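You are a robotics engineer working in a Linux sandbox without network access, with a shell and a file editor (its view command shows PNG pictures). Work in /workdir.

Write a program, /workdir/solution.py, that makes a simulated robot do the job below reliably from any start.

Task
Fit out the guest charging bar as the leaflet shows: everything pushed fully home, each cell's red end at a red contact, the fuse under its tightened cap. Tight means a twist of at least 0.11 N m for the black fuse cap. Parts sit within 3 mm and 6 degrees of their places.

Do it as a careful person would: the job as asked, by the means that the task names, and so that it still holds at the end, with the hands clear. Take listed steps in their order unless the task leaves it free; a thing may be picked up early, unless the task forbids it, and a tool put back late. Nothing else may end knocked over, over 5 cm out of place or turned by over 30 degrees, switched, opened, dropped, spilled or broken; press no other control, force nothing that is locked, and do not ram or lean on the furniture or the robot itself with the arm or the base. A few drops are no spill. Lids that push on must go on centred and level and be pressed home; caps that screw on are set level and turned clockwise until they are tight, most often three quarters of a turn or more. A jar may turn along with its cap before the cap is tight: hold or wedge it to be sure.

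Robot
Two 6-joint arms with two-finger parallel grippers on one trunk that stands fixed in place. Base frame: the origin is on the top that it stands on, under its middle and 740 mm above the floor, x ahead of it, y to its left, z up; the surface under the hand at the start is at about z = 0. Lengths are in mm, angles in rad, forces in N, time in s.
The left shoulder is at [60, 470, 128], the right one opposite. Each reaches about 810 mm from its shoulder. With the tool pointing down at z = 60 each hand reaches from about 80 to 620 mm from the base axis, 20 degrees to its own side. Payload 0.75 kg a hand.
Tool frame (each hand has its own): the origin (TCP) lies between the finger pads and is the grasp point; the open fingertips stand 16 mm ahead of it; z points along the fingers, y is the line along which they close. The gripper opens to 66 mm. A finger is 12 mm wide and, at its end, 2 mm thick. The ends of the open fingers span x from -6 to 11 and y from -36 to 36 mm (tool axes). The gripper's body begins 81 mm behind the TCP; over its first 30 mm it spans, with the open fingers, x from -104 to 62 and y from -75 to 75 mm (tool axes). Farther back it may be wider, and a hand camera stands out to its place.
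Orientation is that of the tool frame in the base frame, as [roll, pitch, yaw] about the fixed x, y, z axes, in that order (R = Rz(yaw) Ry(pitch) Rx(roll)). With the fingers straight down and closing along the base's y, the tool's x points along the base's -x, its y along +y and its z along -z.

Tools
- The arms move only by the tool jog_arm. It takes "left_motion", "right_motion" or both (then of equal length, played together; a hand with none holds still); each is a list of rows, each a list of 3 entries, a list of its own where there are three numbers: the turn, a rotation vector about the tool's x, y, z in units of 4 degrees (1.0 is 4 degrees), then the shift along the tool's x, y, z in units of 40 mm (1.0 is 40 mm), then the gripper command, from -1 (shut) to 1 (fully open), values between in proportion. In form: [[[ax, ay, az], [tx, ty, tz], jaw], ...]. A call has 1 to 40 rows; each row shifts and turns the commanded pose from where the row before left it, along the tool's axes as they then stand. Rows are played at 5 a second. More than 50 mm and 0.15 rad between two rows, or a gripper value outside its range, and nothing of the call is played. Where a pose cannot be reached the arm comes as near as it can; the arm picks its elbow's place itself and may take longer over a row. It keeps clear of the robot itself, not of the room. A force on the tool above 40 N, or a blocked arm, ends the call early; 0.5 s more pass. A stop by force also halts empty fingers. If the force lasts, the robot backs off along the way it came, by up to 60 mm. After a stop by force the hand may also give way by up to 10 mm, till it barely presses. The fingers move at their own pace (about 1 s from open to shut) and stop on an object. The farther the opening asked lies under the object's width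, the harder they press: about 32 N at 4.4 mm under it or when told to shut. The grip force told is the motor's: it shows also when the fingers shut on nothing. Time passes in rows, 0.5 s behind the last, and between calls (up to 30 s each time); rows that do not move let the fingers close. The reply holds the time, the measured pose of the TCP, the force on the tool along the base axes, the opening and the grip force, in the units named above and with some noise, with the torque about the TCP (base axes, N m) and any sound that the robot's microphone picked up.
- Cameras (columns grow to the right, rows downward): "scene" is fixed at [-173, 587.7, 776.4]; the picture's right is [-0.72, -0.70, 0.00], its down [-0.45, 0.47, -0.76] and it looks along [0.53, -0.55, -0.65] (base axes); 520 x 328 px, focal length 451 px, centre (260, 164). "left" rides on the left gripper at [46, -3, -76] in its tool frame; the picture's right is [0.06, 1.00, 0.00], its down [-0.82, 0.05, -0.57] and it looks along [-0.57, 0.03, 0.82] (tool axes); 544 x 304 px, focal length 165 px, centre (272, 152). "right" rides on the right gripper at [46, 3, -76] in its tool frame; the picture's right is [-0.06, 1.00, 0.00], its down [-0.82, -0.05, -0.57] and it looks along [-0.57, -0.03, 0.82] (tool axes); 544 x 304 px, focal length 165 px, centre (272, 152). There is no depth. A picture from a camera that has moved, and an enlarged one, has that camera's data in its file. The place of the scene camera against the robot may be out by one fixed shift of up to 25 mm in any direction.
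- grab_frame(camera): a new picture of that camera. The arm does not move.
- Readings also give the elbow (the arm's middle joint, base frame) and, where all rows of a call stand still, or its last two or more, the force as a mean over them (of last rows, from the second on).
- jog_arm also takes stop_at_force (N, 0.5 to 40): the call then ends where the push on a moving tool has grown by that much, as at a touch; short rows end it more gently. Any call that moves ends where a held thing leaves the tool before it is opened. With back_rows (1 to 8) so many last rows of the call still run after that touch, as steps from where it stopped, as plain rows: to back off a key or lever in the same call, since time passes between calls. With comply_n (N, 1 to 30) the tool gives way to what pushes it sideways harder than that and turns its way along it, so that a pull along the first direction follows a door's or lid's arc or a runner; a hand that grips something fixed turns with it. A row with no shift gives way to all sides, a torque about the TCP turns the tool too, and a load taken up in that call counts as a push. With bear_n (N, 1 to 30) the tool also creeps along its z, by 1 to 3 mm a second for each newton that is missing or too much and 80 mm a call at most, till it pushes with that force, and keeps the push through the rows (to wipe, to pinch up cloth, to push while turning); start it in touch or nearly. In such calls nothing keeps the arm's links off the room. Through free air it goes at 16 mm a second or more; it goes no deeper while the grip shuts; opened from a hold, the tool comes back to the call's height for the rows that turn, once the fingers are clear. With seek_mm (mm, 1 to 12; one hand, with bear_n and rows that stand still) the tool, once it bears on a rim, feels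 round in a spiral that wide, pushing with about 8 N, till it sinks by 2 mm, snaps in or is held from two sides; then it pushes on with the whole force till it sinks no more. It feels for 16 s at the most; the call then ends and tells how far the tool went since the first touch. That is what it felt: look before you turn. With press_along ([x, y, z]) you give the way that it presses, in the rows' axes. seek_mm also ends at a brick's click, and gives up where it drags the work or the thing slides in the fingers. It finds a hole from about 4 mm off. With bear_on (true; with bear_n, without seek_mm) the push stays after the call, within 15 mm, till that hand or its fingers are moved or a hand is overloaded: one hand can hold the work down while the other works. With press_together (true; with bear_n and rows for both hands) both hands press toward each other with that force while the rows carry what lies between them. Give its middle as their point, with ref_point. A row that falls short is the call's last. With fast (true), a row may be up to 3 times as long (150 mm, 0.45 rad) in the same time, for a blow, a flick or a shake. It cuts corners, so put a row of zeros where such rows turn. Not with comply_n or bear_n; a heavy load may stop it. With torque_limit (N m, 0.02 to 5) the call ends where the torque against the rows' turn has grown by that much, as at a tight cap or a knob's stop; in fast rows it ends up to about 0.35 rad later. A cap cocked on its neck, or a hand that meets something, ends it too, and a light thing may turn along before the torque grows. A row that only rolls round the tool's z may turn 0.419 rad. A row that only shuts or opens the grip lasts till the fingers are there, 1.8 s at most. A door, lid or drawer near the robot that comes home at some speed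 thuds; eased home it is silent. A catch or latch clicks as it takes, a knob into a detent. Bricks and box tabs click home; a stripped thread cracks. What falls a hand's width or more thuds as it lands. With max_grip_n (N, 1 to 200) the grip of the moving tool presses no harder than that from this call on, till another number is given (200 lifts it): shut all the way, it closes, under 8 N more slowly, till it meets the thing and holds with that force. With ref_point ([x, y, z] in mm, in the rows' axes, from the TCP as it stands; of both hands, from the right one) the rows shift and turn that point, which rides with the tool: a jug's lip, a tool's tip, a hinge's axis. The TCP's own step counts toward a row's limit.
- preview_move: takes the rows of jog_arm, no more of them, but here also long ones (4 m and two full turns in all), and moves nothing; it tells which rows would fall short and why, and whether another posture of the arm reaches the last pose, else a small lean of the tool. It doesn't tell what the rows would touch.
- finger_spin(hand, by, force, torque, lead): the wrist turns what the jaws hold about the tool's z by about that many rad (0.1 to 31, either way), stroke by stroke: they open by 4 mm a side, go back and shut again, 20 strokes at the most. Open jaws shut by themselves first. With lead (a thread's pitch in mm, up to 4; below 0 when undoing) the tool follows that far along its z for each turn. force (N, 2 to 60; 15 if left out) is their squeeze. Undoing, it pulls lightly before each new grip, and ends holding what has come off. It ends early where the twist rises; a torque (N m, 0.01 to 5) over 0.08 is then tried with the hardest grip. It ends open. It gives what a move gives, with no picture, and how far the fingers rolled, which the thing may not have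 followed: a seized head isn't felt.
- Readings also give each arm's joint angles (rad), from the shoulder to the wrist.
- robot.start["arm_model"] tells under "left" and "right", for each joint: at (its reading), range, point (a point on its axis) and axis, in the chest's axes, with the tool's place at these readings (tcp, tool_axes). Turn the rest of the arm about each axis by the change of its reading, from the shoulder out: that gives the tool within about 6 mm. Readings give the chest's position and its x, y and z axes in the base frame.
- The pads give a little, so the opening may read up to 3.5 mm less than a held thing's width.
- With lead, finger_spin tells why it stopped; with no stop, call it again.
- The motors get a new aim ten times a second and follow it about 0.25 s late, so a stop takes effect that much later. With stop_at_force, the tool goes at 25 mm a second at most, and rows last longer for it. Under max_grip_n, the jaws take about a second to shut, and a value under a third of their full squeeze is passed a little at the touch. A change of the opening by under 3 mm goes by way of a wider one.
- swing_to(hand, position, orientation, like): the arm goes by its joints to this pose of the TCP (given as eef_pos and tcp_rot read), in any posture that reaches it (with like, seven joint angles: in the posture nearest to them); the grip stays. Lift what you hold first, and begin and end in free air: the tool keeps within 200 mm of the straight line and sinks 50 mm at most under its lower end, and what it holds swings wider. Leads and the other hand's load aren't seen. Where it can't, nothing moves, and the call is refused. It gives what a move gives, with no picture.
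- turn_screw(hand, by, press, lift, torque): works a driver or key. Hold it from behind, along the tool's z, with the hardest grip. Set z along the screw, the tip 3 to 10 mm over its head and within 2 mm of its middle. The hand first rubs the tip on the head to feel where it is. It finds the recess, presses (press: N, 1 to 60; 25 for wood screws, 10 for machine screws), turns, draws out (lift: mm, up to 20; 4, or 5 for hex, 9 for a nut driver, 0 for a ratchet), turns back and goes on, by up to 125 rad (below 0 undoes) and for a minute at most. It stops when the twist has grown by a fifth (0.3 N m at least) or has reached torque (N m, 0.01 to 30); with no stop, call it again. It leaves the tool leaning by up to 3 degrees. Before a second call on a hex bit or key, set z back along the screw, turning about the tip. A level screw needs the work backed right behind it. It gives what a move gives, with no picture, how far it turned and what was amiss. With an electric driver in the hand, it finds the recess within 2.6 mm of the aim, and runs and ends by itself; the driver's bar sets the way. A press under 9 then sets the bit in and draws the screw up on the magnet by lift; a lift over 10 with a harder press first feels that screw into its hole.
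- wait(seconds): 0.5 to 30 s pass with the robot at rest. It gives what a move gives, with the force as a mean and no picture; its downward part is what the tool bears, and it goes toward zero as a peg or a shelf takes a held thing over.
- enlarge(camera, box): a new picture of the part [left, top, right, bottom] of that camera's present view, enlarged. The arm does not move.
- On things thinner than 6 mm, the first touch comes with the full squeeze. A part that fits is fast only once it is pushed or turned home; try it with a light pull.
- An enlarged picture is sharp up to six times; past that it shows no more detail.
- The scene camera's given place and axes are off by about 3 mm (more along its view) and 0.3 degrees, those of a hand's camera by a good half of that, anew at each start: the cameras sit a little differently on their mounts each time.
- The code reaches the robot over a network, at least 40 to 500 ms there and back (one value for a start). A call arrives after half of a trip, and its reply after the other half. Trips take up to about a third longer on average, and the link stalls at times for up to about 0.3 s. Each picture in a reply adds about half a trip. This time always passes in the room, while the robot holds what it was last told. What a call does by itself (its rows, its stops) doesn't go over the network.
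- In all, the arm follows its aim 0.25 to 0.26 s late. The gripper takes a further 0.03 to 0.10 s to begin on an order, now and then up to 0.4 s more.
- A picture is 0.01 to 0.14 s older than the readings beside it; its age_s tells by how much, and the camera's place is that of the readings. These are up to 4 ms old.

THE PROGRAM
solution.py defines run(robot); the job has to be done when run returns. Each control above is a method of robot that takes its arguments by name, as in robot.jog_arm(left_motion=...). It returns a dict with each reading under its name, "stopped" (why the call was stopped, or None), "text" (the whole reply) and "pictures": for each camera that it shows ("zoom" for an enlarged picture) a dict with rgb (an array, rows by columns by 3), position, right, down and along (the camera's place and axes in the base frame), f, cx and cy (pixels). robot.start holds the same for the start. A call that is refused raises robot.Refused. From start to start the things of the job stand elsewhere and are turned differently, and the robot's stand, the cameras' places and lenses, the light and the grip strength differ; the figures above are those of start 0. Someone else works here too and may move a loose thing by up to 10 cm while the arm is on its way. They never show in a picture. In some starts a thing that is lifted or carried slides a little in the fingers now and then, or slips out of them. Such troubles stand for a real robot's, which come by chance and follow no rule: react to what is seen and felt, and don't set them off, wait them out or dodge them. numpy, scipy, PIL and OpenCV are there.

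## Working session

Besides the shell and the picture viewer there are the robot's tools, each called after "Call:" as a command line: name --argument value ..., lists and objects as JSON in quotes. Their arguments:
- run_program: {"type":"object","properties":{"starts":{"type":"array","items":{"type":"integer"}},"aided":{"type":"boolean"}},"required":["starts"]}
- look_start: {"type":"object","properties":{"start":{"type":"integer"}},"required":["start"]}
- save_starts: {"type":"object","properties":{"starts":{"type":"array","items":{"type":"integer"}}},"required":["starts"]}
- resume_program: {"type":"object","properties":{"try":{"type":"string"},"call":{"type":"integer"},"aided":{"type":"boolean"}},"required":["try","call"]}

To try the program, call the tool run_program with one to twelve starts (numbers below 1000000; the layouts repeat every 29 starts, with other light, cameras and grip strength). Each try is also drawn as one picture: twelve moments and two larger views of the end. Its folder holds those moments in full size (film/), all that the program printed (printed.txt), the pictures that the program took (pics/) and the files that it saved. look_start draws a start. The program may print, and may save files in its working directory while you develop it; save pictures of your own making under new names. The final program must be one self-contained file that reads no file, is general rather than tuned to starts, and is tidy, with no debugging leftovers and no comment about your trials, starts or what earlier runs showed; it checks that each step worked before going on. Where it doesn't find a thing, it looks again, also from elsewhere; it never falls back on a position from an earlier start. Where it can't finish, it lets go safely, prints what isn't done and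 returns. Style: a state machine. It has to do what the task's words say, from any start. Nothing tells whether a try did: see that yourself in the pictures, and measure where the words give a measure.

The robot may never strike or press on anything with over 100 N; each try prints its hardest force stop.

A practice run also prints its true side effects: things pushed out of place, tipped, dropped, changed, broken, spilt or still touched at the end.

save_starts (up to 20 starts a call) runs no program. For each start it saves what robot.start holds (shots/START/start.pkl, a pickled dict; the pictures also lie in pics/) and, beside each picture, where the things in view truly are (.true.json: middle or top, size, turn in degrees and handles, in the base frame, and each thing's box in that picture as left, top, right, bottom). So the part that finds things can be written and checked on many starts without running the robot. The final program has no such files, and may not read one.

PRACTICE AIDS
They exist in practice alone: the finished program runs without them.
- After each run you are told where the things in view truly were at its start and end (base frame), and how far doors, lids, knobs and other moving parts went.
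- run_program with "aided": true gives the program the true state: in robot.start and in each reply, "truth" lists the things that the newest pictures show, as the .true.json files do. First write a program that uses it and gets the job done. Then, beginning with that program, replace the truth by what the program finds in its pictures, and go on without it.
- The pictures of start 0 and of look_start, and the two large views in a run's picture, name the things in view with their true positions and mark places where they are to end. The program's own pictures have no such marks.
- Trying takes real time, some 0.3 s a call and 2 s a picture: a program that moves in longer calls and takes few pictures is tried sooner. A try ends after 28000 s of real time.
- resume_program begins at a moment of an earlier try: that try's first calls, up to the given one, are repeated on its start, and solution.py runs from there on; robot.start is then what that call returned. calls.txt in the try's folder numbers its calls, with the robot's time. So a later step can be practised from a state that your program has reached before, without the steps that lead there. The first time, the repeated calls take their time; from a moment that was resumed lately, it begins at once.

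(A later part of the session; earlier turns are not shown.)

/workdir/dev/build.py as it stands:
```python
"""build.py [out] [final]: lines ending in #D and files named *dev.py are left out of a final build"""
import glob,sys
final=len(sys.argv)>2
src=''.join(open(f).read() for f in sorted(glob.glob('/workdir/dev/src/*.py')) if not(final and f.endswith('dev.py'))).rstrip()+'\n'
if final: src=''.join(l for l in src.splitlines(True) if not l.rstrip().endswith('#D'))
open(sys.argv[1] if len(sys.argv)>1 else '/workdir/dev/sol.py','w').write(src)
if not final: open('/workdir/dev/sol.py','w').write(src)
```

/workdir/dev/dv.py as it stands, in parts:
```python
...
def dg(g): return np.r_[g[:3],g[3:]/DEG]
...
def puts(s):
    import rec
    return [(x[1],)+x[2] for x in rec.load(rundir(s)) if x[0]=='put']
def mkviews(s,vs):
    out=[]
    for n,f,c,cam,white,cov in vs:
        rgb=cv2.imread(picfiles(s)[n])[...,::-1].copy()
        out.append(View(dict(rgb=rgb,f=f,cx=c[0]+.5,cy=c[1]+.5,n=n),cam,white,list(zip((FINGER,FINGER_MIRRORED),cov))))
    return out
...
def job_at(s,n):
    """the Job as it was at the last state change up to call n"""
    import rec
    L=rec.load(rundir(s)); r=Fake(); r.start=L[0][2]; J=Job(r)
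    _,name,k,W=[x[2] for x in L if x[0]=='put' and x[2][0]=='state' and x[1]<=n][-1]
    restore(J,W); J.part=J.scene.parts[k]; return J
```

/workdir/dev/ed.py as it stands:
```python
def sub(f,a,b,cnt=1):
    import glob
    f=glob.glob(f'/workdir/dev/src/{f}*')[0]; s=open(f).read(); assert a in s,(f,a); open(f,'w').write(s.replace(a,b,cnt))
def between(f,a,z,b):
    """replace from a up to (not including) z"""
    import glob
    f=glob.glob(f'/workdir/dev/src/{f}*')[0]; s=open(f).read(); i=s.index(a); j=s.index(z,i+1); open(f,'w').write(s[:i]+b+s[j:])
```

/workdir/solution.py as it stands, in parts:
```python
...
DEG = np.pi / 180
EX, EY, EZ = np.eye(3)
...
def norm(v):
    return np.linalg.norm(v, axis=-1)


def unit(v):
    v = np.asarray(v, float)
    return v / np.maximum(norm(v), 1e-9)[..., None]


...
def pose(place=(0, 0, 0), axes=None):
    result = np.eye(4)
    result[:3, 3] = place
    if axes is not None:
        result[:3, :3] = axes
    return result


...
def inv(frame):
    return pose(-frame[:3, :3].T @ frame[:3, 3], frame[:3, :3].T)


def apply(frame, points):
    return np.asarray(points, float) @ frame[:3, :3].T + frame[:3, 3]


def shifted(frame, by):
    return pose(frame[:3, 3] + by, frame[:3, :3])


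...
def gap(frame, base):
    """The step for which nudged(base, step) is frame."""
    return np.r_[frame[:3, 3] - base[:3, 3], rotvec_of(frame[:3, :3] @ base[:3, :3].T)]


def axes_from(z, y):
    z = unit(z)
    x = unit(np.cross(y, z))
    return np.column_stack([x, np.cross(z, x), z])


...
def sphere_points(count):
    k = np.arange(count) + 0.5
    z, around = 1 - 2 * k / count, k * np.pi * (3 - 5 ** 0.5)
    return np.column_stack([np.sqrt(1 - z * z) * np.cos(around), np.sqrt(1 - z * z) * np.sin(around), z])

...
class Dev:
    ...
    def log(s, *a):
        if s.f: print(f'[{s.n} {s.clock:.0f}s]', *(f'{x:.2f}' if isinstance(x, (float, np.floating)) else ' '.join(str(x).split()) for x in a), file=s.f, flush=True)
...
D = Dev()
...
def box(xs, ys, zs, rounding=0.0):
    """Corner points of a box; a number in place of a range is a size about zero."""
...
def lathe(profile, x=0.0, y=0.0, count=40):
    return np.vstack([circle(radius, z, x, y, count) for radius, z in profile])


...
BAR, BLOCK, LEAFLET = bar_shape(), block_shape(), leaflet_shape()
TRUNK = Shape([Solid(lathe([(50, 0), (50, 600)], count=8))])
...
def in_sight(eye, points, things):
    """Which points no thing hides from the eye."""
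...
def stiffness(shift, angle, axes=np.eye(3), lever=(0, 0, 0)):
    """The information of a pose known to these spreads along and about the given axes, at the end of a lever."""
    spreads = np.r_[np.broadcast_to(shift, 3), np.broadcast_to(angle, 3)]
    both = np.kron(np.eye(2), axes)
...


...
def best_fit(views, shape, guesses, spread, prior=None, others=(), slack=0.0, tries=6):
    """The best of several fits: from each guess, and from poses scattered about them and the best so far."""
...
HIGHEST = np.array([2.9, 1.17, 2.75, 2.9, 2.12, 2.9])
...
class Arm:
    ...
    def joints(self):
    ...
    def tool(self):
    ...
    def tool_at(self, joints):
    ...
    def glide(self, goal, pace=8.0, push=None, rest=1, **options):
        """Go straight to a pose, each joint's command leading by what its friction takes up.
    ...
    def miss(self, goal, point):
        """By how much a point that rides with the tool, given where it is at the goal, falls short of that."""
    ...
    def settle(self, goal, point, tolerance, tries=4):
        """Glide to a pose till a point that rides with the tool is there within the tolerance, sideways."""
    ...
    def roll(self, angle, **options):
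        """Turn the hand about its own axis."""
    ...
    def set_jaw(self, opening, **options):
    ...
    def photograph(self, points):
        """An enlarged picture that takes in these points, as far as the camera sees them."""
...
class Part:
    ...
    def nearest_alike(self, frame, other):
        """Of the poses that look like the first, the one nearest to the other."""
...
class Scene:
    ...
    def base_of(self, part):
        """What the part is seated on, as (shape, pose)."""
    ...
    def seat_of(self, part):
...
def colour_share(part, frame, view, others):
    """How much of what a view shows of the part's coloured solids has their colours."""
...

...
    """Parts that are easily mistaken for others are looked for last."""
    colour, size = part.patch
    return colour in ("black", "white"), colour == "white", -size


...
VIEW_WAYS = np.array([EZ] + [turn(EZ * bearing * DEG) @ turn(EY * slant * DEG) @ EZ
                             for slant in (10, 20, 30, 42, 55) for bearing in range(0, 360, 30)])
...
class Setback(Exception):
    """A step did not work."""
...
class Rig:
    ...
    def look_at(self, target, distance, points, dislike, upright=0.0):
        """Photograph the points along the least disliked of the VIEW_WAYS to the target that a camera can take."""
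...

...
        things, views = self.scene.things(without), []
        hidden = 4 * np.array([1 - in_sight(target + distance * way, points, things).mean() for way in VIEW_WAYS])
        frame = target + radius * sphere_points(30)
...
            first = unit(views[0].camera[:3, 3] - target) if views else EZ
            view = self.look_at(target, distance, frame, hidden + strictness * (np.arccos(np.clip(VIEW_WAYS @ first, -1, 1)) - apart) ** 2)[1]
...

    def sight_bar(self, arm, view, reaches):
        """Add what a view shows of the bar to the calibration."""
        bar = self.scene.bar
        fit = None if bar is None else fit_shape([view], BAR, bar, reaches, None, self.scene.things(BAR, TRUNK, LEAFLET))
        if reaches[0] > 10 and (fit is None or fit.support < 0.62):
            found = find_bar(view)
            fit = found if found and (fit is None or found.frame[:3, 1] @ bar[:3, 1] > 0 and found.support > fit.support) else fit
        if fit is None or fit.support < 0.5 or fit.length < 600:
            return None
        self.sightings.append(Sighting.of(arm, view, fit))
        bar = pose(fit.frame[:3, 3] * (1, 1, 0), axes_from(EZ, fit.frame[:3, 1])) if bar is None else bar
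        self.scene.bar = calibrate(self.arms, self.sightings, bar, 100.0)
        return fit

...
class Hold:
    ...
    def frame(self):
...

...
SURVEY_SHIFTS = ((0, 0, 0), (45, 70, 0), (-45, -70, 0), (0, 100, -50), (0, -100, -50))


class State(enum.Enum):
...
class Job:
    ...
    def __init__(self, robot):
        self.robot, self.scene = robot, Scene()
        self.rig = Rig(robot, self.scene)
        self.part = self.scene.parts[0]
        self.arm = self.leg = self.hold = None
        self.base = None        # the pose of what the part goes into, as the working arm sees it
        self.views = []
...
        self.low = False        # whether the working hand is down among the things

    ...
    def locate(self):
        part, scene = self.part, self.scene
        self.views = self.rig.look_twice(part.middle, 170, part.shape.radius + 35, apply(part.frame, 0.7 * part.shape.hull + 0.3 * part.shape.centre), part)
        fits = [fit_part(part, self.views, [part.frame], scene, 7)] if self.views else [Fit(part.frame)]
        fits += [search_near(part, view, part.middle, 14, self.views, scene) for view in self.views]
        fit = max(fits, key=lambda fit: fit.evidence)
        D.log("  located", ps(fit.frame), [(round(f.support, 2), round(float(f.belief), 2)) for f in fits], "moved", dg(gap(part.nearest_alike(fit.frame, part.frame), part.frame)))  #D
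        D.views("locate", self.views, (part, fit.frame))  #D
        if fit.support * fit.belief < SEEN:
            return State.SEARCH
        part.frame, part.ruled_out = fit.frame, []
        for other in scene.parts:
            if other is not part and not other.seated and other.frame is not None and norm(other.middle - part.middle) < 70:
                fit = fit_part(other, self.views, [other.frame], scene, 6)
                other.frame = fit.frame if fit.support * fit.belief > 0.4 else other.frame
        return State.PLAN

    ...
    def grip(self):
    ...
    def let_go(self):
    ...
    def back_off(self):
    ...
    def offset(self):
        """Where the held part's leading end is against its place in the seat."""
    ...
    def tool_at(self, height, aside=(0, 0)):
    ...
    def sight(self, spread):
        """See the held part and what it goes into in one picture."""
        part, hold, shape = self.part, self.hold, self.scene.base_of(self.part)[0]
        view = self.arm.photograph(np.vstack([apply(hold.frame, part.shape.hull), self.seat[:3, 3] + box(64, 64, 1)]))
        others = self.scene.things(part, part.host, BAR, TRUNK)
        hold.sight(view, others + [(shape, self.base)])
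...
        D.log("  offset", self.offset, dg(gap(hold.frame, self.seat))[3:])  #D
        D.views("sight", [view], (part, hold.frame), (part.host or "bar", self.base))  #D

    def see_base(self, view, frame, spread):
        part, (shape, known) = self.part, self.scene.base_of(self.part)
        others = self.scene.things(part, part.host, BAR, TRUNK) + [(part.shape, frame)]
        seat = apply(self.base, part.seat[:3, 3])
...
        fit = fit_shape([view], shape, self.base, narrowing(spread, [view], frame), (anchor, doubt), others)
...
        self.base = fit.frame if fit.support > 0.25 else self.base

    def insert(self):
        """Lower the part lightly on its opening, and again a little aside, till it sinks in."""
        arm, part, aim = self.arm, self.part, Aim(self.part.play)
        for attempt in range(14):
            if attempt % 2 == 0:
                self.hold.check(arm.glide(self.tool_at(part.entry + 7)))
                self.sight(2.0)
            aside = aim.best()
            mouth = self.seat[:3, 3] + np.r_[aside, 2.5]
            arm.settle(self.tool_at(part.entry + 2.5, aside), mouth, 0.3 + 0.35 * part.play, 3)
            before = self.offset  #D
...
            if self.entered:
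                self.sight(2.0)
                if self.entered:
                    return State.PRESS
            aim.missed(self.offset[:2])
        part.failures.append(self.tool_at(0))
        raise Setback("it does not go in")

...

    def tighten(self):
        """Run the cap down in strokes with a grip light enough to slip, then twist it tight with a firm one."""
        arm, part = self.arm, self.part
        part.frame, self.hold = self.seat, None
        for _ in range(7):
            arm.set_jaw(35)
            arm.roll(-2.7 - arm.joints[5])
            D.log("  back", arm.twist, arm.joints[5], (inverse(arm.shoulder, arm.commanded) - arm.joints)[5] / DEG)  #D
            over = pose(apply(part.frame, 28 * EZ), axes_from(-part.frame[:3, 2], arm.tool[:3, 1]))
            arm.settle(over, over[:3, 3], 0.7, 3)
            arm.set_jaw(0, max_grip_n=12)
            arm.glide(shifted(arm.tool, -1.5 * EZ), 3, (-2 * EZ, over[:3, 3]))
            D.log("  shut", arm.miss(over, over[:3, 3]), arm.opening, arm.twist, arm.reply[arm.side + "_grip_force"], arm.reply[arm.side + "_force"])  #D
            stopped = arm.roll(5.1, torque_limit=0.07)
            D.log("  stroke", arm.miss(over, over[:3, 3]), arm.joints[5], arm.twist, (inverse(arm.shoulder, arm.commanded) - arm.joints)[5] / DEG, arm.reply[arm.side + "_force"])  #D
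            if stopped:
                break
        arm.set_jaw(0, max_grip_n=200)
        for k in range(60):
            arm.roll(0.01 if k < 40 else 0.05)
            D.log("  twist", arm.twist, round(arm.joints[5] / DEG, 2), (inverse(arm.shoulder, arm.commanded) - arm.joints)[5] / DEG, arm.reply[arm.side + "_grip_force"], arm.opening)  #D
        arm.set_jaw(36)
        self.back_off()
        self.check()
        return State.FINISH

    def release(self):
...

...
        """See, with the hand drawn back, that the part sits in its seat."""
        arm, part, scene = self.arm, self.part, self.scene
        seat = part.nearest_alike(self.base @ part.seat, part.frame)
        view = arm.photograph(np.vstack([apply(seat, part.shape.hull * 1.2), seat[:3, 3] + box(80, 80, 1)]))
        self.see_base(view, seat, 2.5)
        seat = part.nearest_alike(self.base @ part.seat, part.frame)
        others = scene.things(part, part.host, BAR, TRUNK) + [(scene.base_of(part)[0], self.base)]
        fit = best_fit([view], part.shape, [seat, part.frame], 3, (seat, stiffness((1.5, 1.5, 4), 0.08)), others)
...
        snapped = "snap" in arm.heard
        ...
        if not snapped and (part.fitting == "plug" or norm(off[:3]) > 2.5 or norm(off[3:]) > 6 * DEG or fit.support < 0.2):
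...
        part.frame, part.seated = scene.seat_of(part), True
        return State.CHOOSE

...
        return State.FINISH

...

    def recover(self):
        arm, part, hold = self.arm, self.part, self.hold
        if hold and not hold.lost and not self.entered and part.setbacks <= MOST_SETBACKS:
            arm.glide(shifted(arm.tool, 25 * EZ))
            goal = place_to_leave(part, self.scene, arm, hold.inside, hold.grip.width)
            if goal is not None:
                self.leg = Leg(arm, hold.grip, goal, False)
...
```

```bash
cd /workdir/runs; cut -c1-130 $(ls -d *_start25 | tail -1)/log.txt | grep -v "==" | tail -n +6
```

```text
[10 389s] miss 18 [ 0.56 1.34 -0.02] [1.2, 1.4, 5.4]
[11 391s] miss 0 [0.64 0.13 0.05] [1.4, 0.7, 4.6]
[12 392s] opening 22.30 of 24 miss [-0.36 -1.83 0.66]
[13 394s] press 4 [-0.35 -0.03 5.14] [ 1. -0.5 0. ] [1.7, 1.6, 21.5]
[14 395s] eased [-0.37 0.08 5.04] [0.3, 2.2, -5.0]
[16 399s] back -0.04 -2.69 -0.50
[21 407s] shut [ 1.06 0.49 -0.51] 23.30 -0.00 9.30 [-1.8, -1.7, 12.1]
[22 421s] stroke [0.35 0.69 1.47] 2.40 0.09 0.15 [1.5, 0.2, 6.5]
[24 431s] back -0.02 -2.69 -0.83
[28 437s] shut [-0.84 -0.12 -0.98] 23.30 -0.01 10.00 [-1.3, -2.8, 9.1]
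[29 451s] stroke [ 0.31 -1.27 2. ] 2.40 0.03 0.24 [-4.1, -2.2, 2.5]
[31 461s] back 0.01 -2.68 -0.67
[36 468s] shut [-0.91 -0.05 -1.47] 22.40 -0.02 10.40 [-2.7, -2.3, 8.2]
[37 483s] stroke [ 0.18 -1.11 0.73] 2.42 0.07 0.02 [-3.8, -1.9, 6.2]
[39 493s] back -0.04 -2.69 -0.50
[43 499s] shut [-0.46 0.17 0.31] 22.40 0.00 11.00 [-0.4, 0.8, 10.8]
[44 508s] STOPPED stopped in row 26 (right hand): the torque grew by the amount asked; the commanded pose is now the measured one
[44 508s] stroke [1.45 0.28 1.85] 0.73 -0.21 0.00 [2.7, 3.0, 3.7]
[46 510s] twist -0.04 41.74 0.74 28.10 21.90
[47 512s] twist 0.06 42.04 1.02 28.30 21.90
[48 513s] twist 0.09 42.37 1.26 27.90 21.90
[49 514s] twist 0.14 42.63 1.57 28.00 21.90
[50 515s] twist 0.05 43.82 0.96 27.80 21.90
[51 517s] twist 0.16 44.24 1.11 28.10 21.90
[52 518s] twist 0.09 44.96 0.96 27.60 21.90
[53 519s] twist 0.20 45.14 1.36 27.90 21.90
[54 520s] twist 0.13 45.66 1.41 28.00 21.90
[55 522s] twist 0.08 46.27 1.37 28.00 21.90
[56 523s] twist 0.16 46.75 1.47 27.90 21.90
[57 524s] twist 0.08 47.85 0.94 27.50 21.90
[58 525s] twist 0.19 47.91 1.45 27.80 21.90
[59 526s] twist 0.13 48.49 1.45 27.90 21.90
[60 528s] twist 0.13 49.07 1.44 27.60 21.90
[61 529s] twist 0.18 49.18 1.90 28.50 21.90
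[62 530s] twist 0.11 50.13 1.52 27.50 21.90
[63 531s] twist 0.23 50.38 1.85 27.80 21.90
[64 532s] twist 0.13 51.18 1.61 27.50 21.90
[65 534s] twist 0.16 51.86 1.51 27.90 21.90
[66 535s] twist 0.19 51.98 1.96 27.60 21.90
[67 536s] twist 0.14 52.77 1.74 27.40 21.90
[68 537s] twist 0.15 53.62 1.47 27.70 21.90
[69 538s] twist 0.20 53.73 1.93 27.60 21.90
[70 540s] twist 0.21 54.21 2.03 27.90 21.90
[71 541s] twist 0.23 54.69 2.12 28.40 21.90
[72 542s] twist 0.23 55.43 1.95 28.00 21.90
[73 543s] twist 0.17 56.07 1.89 28.10 21.90
[74 544s] twist 0.23 56.53 2.00 28.20 21.90
[75 546s] twist 0.17 57.47 1.63 27.40 21.90
[76 547s] twist 0.21 57.53 2.14 27.90 21.90
[77 548s] twist 0.19 58.17 2.08 27.80 21.90
[78 549s] twist 0.26 58.58 2.24 28.10 21.90
[79 550s] twist 0.20 59.44 1.95 27.80 21.90
[80 552s] twist 0.23 60.12 1.84 28.30 21.90
[81 553s] twist 0.28 60.45 2.09 27.90 21.90
[82 554s] twist 0.22 61.11 2.00 28.30 21.90
[83 555s] twist 0.26 61.51 2.17 28.50 21.90
[84 556s] twist 0.19 62.40 1.86 28.40 21.90
[85 558s] twist 0.25 62.90 1.93 28.70 21.90
[86 559s] twist 0.26 65.69 2.01 28.20 21.90
[87 560s] twist 0.36 68.39 2.17 28.00 22.10
[88 561s] twist 0.41 70.51 2.92 28.70 22.30
[89 562s] twist 0.35 74.07 2.22 29.80 22.40
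[90 564s] twist 0.40 76.79 2.36 29.00 22.40
[91 565s] twist 0.26 80.05 1.97 28.90 22.30
[92 566s] twist 0.43 82.33 2.56 28.60 22.10
[93 567s] twist 0.29 85.80 1.95 27.50 21.80
[94 568s] twist 0.28 88.52 2.09 27.30 21.40
[95 570s] twist 0.32 91.24 2.24 26.30 21.40
[96 571s] twist 0.40 94.04 2.30 26.60 21.40
[97 572s] twist 0.30 97.12 2.09 25.40 21.10
[98 573s] twist 0.47 99.04 3.04 24.90 21.10
[99 574s] twist 0.33 102.71 2.23 24.40 20.70
[100 576s] twist 0.17 106.22 1.58 28.10 20.10
[101 577s] twist 0.37 108.08 2.58 27.60 19.70
[102 579s] twist 0.44 110.75 2.79 27.00 19.60
[103 580s] twist 0.35 114.34 2.06 25.70 19.00
[104 581s] twist 0.27 116.97 2.30 24.60 18.50
[105 582s] twist 0.37 119.70 2.43 22.90 18.40
[108 586s] base [ 0.48 -1.45 -0.12] total [ 0.5 -1.4 -0.1 0. 0. -0.1] 0.95 200.80
[108 586s] check [ 0.1 0.5 2.4 -1.9 -0.7 0. ] 0.52 122.52 1.00 snapped False
```

```bash
cd /workdir/dev; python3 - <<'EOF'
from ed import *
between('80','    def tighten(self):','    # when things go wrong','''    def tighten(self):
        """Run the cap down in strokes with a grip light enough to slip, and try it with a firm one where it stops."""
        arm, part, tight = self.arm, self.part, False
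        part.frame, self.hold = self.seat, None
        for stroke in range(8):
            arm.set_jaw(35)
            arm.roll(-2.75 - arm.joints[5])
            over = pose(apply(part.frame, (27 - min(stroke, 3)) * EZ), axes_from(-part.frame[:3, 2], arm.tool[:3, 1]))
            arm.settle(over, over[:3, 3], 0.7, 3)
            arm.set_jaw(0, max_grip_n=12)
            arm.glide(shifted(arm.tool, -1.5 * EZ), 3, (-2 * EZ, over[:3, 3]))
            D.log("  shut", arm.miss(over, over[:3, 3]), arm.opening, arm.twist, arm.reply[arm.side + "_force"])  #D
            stopped = arm.roll(4.9, torque_limit=0.07)
            D.log("  stroke", arm.miss(over, over[:3, 3]), arm.joints[5], arm.twist, arm.opening)  #D
            tight = (stopped or stroke > 3) and self.twist_tight()
            if tight or arm.opening < 15:
                break
        arm.set_jaw(36, max_grip_n=200)
        self.back_off()
        if not tight:
            raise Setback("it does not get tight")
        return State.CHECK

    def twist_tight(self):
        """Twist in small steps with the full grip. Returns whether the cap has borne the torque."""
        arm, twists = self.arm, []
        arm.set_jaw(0, max_grip_n=200)
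        while len(twists) < 20 and arm.joints[5] < HIGHEST[5]:
            arm.roll(0.04)
            twists.append(arm.twist)
            D.log("  twist", arm.twist, arm.joints[5], arm.opening)  #D
            if sum(twists[-3:]) / 3 > TIGHT:
                return True
        return False

    def release(self):
        self.let_go()
        return State.CHECK

    def seen_home(self, part, view, tolerance):
        """Whether a view shows the part in its seat. Its pose is set to what is seen."""
        scene, (shape, known) = self.scene, self.scene.base_of(part)
        base = see_base(part, view, known, scene.seat_of(part), scene, 5.0)
        seat = part.nearest_alike(base @ part.seat, part.frame)
        others = scene.things(part, part.host, BAR, TRUNK) + [(shape, base)]
        fit = best_fit([view], part.shape, [seat, shifted(seat, 4 * EZ)], 3, (seat, stiffness((0.8, 0.8, 4), 0.06)), others)
        off = gap(part.nearest_alike(fit.frame, seat), seat)
        colour = colour_share(part, fit.frame, view, others)
        D.log("  check", part.name, dg(off), fit.support, fit.length, colour, "of", tolerance)  #D
        D.views("check", [view], (part, fit.frame), (part.host or "bar", base))  #D
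        home = fit.support > 0.2 and colour > 0.3 and norm(off[:2]) < 2.5 and off[2] < tolerance and norm(off[3:]) < 6 * DEG
        part.frame = scene.seat_of(part) if home else known @ inv(base) @ fit.frame
        return home

    def about_seat(self, part):
        seat = self.scene.seat_of(part)
        return np.vstack([apply(seat, part.shape.hull * 1.2), seat[:3, 3] + box(90, 90, 1)])

    def seen_home_from_side(self, part, tolerance):
        seat = self.scene.seat_of(part)
        hidden = self.rig.hidden(seat[:3, 3], 170, seat[:3, 3] + lathe([(10, 2), (10, 12)], count=6), part)
        view = self.rig.look_at(seat[:3, 3], 170, self.about_seat(part), 4 * hidden + 6 * VIEW_WAYS[:, 2])[1]
        return bool(view) and self.seen_home(part, view, tolerance)

    def check(self):
        """A part that has snapped need only be there; any other is measured from the side."""
        part = self.part
        part.seated = "snap" in self.arm.heard and self.seen_home(part, self.arm.photograph(self.about_seat(part)), 4.5) \\
            or self.seen_home_from_side(part, 1.2 if part.fitting in ("plug", "cell") else 2.2)
        if not part.seated:
            raise Setback("it is not home")
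        return State.CHOOSE

    def inspect(self):
        """See that everything that shows is still in its seat."""
        targets = apply(self.scene.bar, [(0, y, 60) for y in (130, -40, -205)])
        for k, target in enumerate(targets):
            parts = [part for part in self.scene.parts[1:] if norm(targets - part.middle).argmin() == k]
            points = np.vstack([self.about_seat(part) for part in parts])
            view = self.rig.look_at(target, 220, points, 5 * norm(VIEW_WAYS - unit((-1, 0, 1.5))), 1.0)[1]
            for part in parts:
                if not (view and self.seen_home(part, view, 4.5) or self.seen_home_from_side(part, 3.0)):
                    self.part, part.seated = part, False
                    raise Setback("it is no longer home")
        return State.FINISH

''')
between('80','    def see_base(self','    def insert(self)','')
sub('80','self.see_base(view, hold.frame, spread)','self.base = see_base(part, view, self.base, hold.frame, self.scene, spread)')
sub('65','def plainness(part):','''def see_base(part, view, guess, frame, scene, spread):
    """The pose in a view of what the part goes into, with the part at this pose before it."""
    shape, known = scene.base_of(part)
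    others = scene.things(part, part.host, BAR, TRUNK) + [(part.shape, frame)]
    seat = apply(guess, part.seat[:3, 3])
    anchor = shifted(known, seat - apply(known, part.seat[:3, 3]))
    doubt = stiffness(0.6 * spread, (0.008, 0.008, 0.02 if part.host else 0.008), lever=seat - anchor[:3, 3])
    fit = best_fit([view], shape, [guess], spread, (anchor, doubt), others, tries=3 if spread > 3 else 0)
    D.log("  base", apply(fit.frame, part.seat[:3, 3]) - seat, "total", dg(gap(fit.frame @ part.seat, known @ part.seat)), fit.support, fit.length)  #D
    return fit.frame if fit.support > 0.25 else guess


def plainness(part):''')
sub('80','SEEN, MOST_SETBACKS = 0.3, 10\n','SEEN, MOST_SETBACKS = 0.3, 10\nTIGHT = 0.22    # N m at the wrist: the 0.11 asked for, the joint\'s friction, and a margin\n')
sub('80','self.surveys = self.inspections = 0','self.surveys = 0')
sub('80','''            self.hold.check(arm.glide(self.tool_at(part.entry - 7, aside), 3, (-2 * EZ, mouth)))
            D.log("  peck", aside, before, self.offset, "IN" if self.entered else "out", arm.reply[arm.side + "_force"])  #D
''','''            for depth in (7, 10):
                self.hold.check(arm.glide(self.tool_at(part.entry - depth, aside), 3, (-2 * EZ, mouth)))
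                D.log("  peck", aside, before, self.offset, "IN" if self.entered else "out", arm.reply[arm.side + "_force"])  #D
                if self.entered or self.offset[2] > part.entry - 1.5:
                    break
''')
between('75','    def look_twice(','    def sight_bar(','''    def hidden(self, target, distance, points, without):
        """For each of the VIEW_WAYS to a target, the share of the points that other things hide."""
        things = self.scene.things(without)
        return np.array([1 - in_sight(target + distance * way, points, things).mean() for way in VIEW_WAYS])

    def look_twice(self, target, distance, radius, points, without):
        """Views of a place from two sides, from which as few of the points as possible are hidden."""
        hidden, views = self.hidden(target, distance, points, without), []
        for apart, strictness in ((15 * DEG, 1.5), (45 * DEG, 6)):
            angles = np.arccos(np.clip(VIEW_WAYS @ (unit(views[0].camera[:3, 3] - target) if views else EZ), -1, 1))
            view = self.look_at(target, distance, target + radius * sphere_points(30), 4 * hidden + strictness * (angles - apart) ** 2)[1]
            views += [view] if view else []
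        return views

''')
sub('80','[(round(f.support, 2), round(float(f.belief), 2)) for f in fits]','np.array([f.support * f.belief for f in fits]), fit.belief')
EOF
python3 build.py /workdir/solution.py; cat > /tmp/t.py <<'EOF'
import sys; sys.path.insert(0,'/workdir/dev')
from dv import *
Dev.log=lambda s,*a: print(*(f'{x:.2f}' if isinstance(x,(float,np.floating)) else x for x in a)) if 'check' in a[0] else None
for x in puts(5):
    if x[1]=='views' and x[2]=='check':
        J=job_at(5,x[0]-1); J.seen_home(J.part,mkviews(5,x[3])[0],4)
EOF
python3 /tmp/t.py
```

```text
  check fuse [-0.   0.1  0.9 -1.9  0.8  0. ] 0.67 22.12 1.00 of 4
  check fuse cap [ 0.3  0.1  1.3 -0.5  0.   0. ] 0.51 127.14 1.00 of 4
  check green blanking plug [-0.1  0.4 -2.2 -1.1  0.8  0.5] 0.68 176.56 0.78 of 4
  check silver battery charger [ 0.1  0.6 -0.3  1.4 -0.1 -0. ] 0.65 599.42 0.99 of 4
  check purple cell [-0.  -0.5  1.6 -0.8 -0.   0.2] 0.57 125.49 0.83 of 4
  check purple cell [-0.2 -0.7  2.3  0.2  0.  -0.1] 0.62 126.97 0.62 of 4
  check red travel adaptor [ 0.3  0.1 -1.9 -1.2  0.7  0.1] 0.76 216.24 0.92 of 4
  check black USB charger [ 0.5 -0.2 -0.8  0.2  1.2  0. ] 0.92 223.96 0.93 of 4
  check white USB charger [-1.3 -0.1  0.1 -0.1  1.9  0. ] 0.67 220.42 0.98 of 4
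  check blue flat-pin charger [-1.4  0.2  1.7 -1.   0.4 -0.4] 0.83 184.27 0.85 of 4
  check teal mini fan [ 0.4  0.9  0.5  0.3 -0.2 -1.8] 0.69 137.43 0.99 of 4
  check yellow night light [ 0.2  0.3  0.1 -1.3  0.1  2. ] 0.82 130.49 0.98 of 4
```

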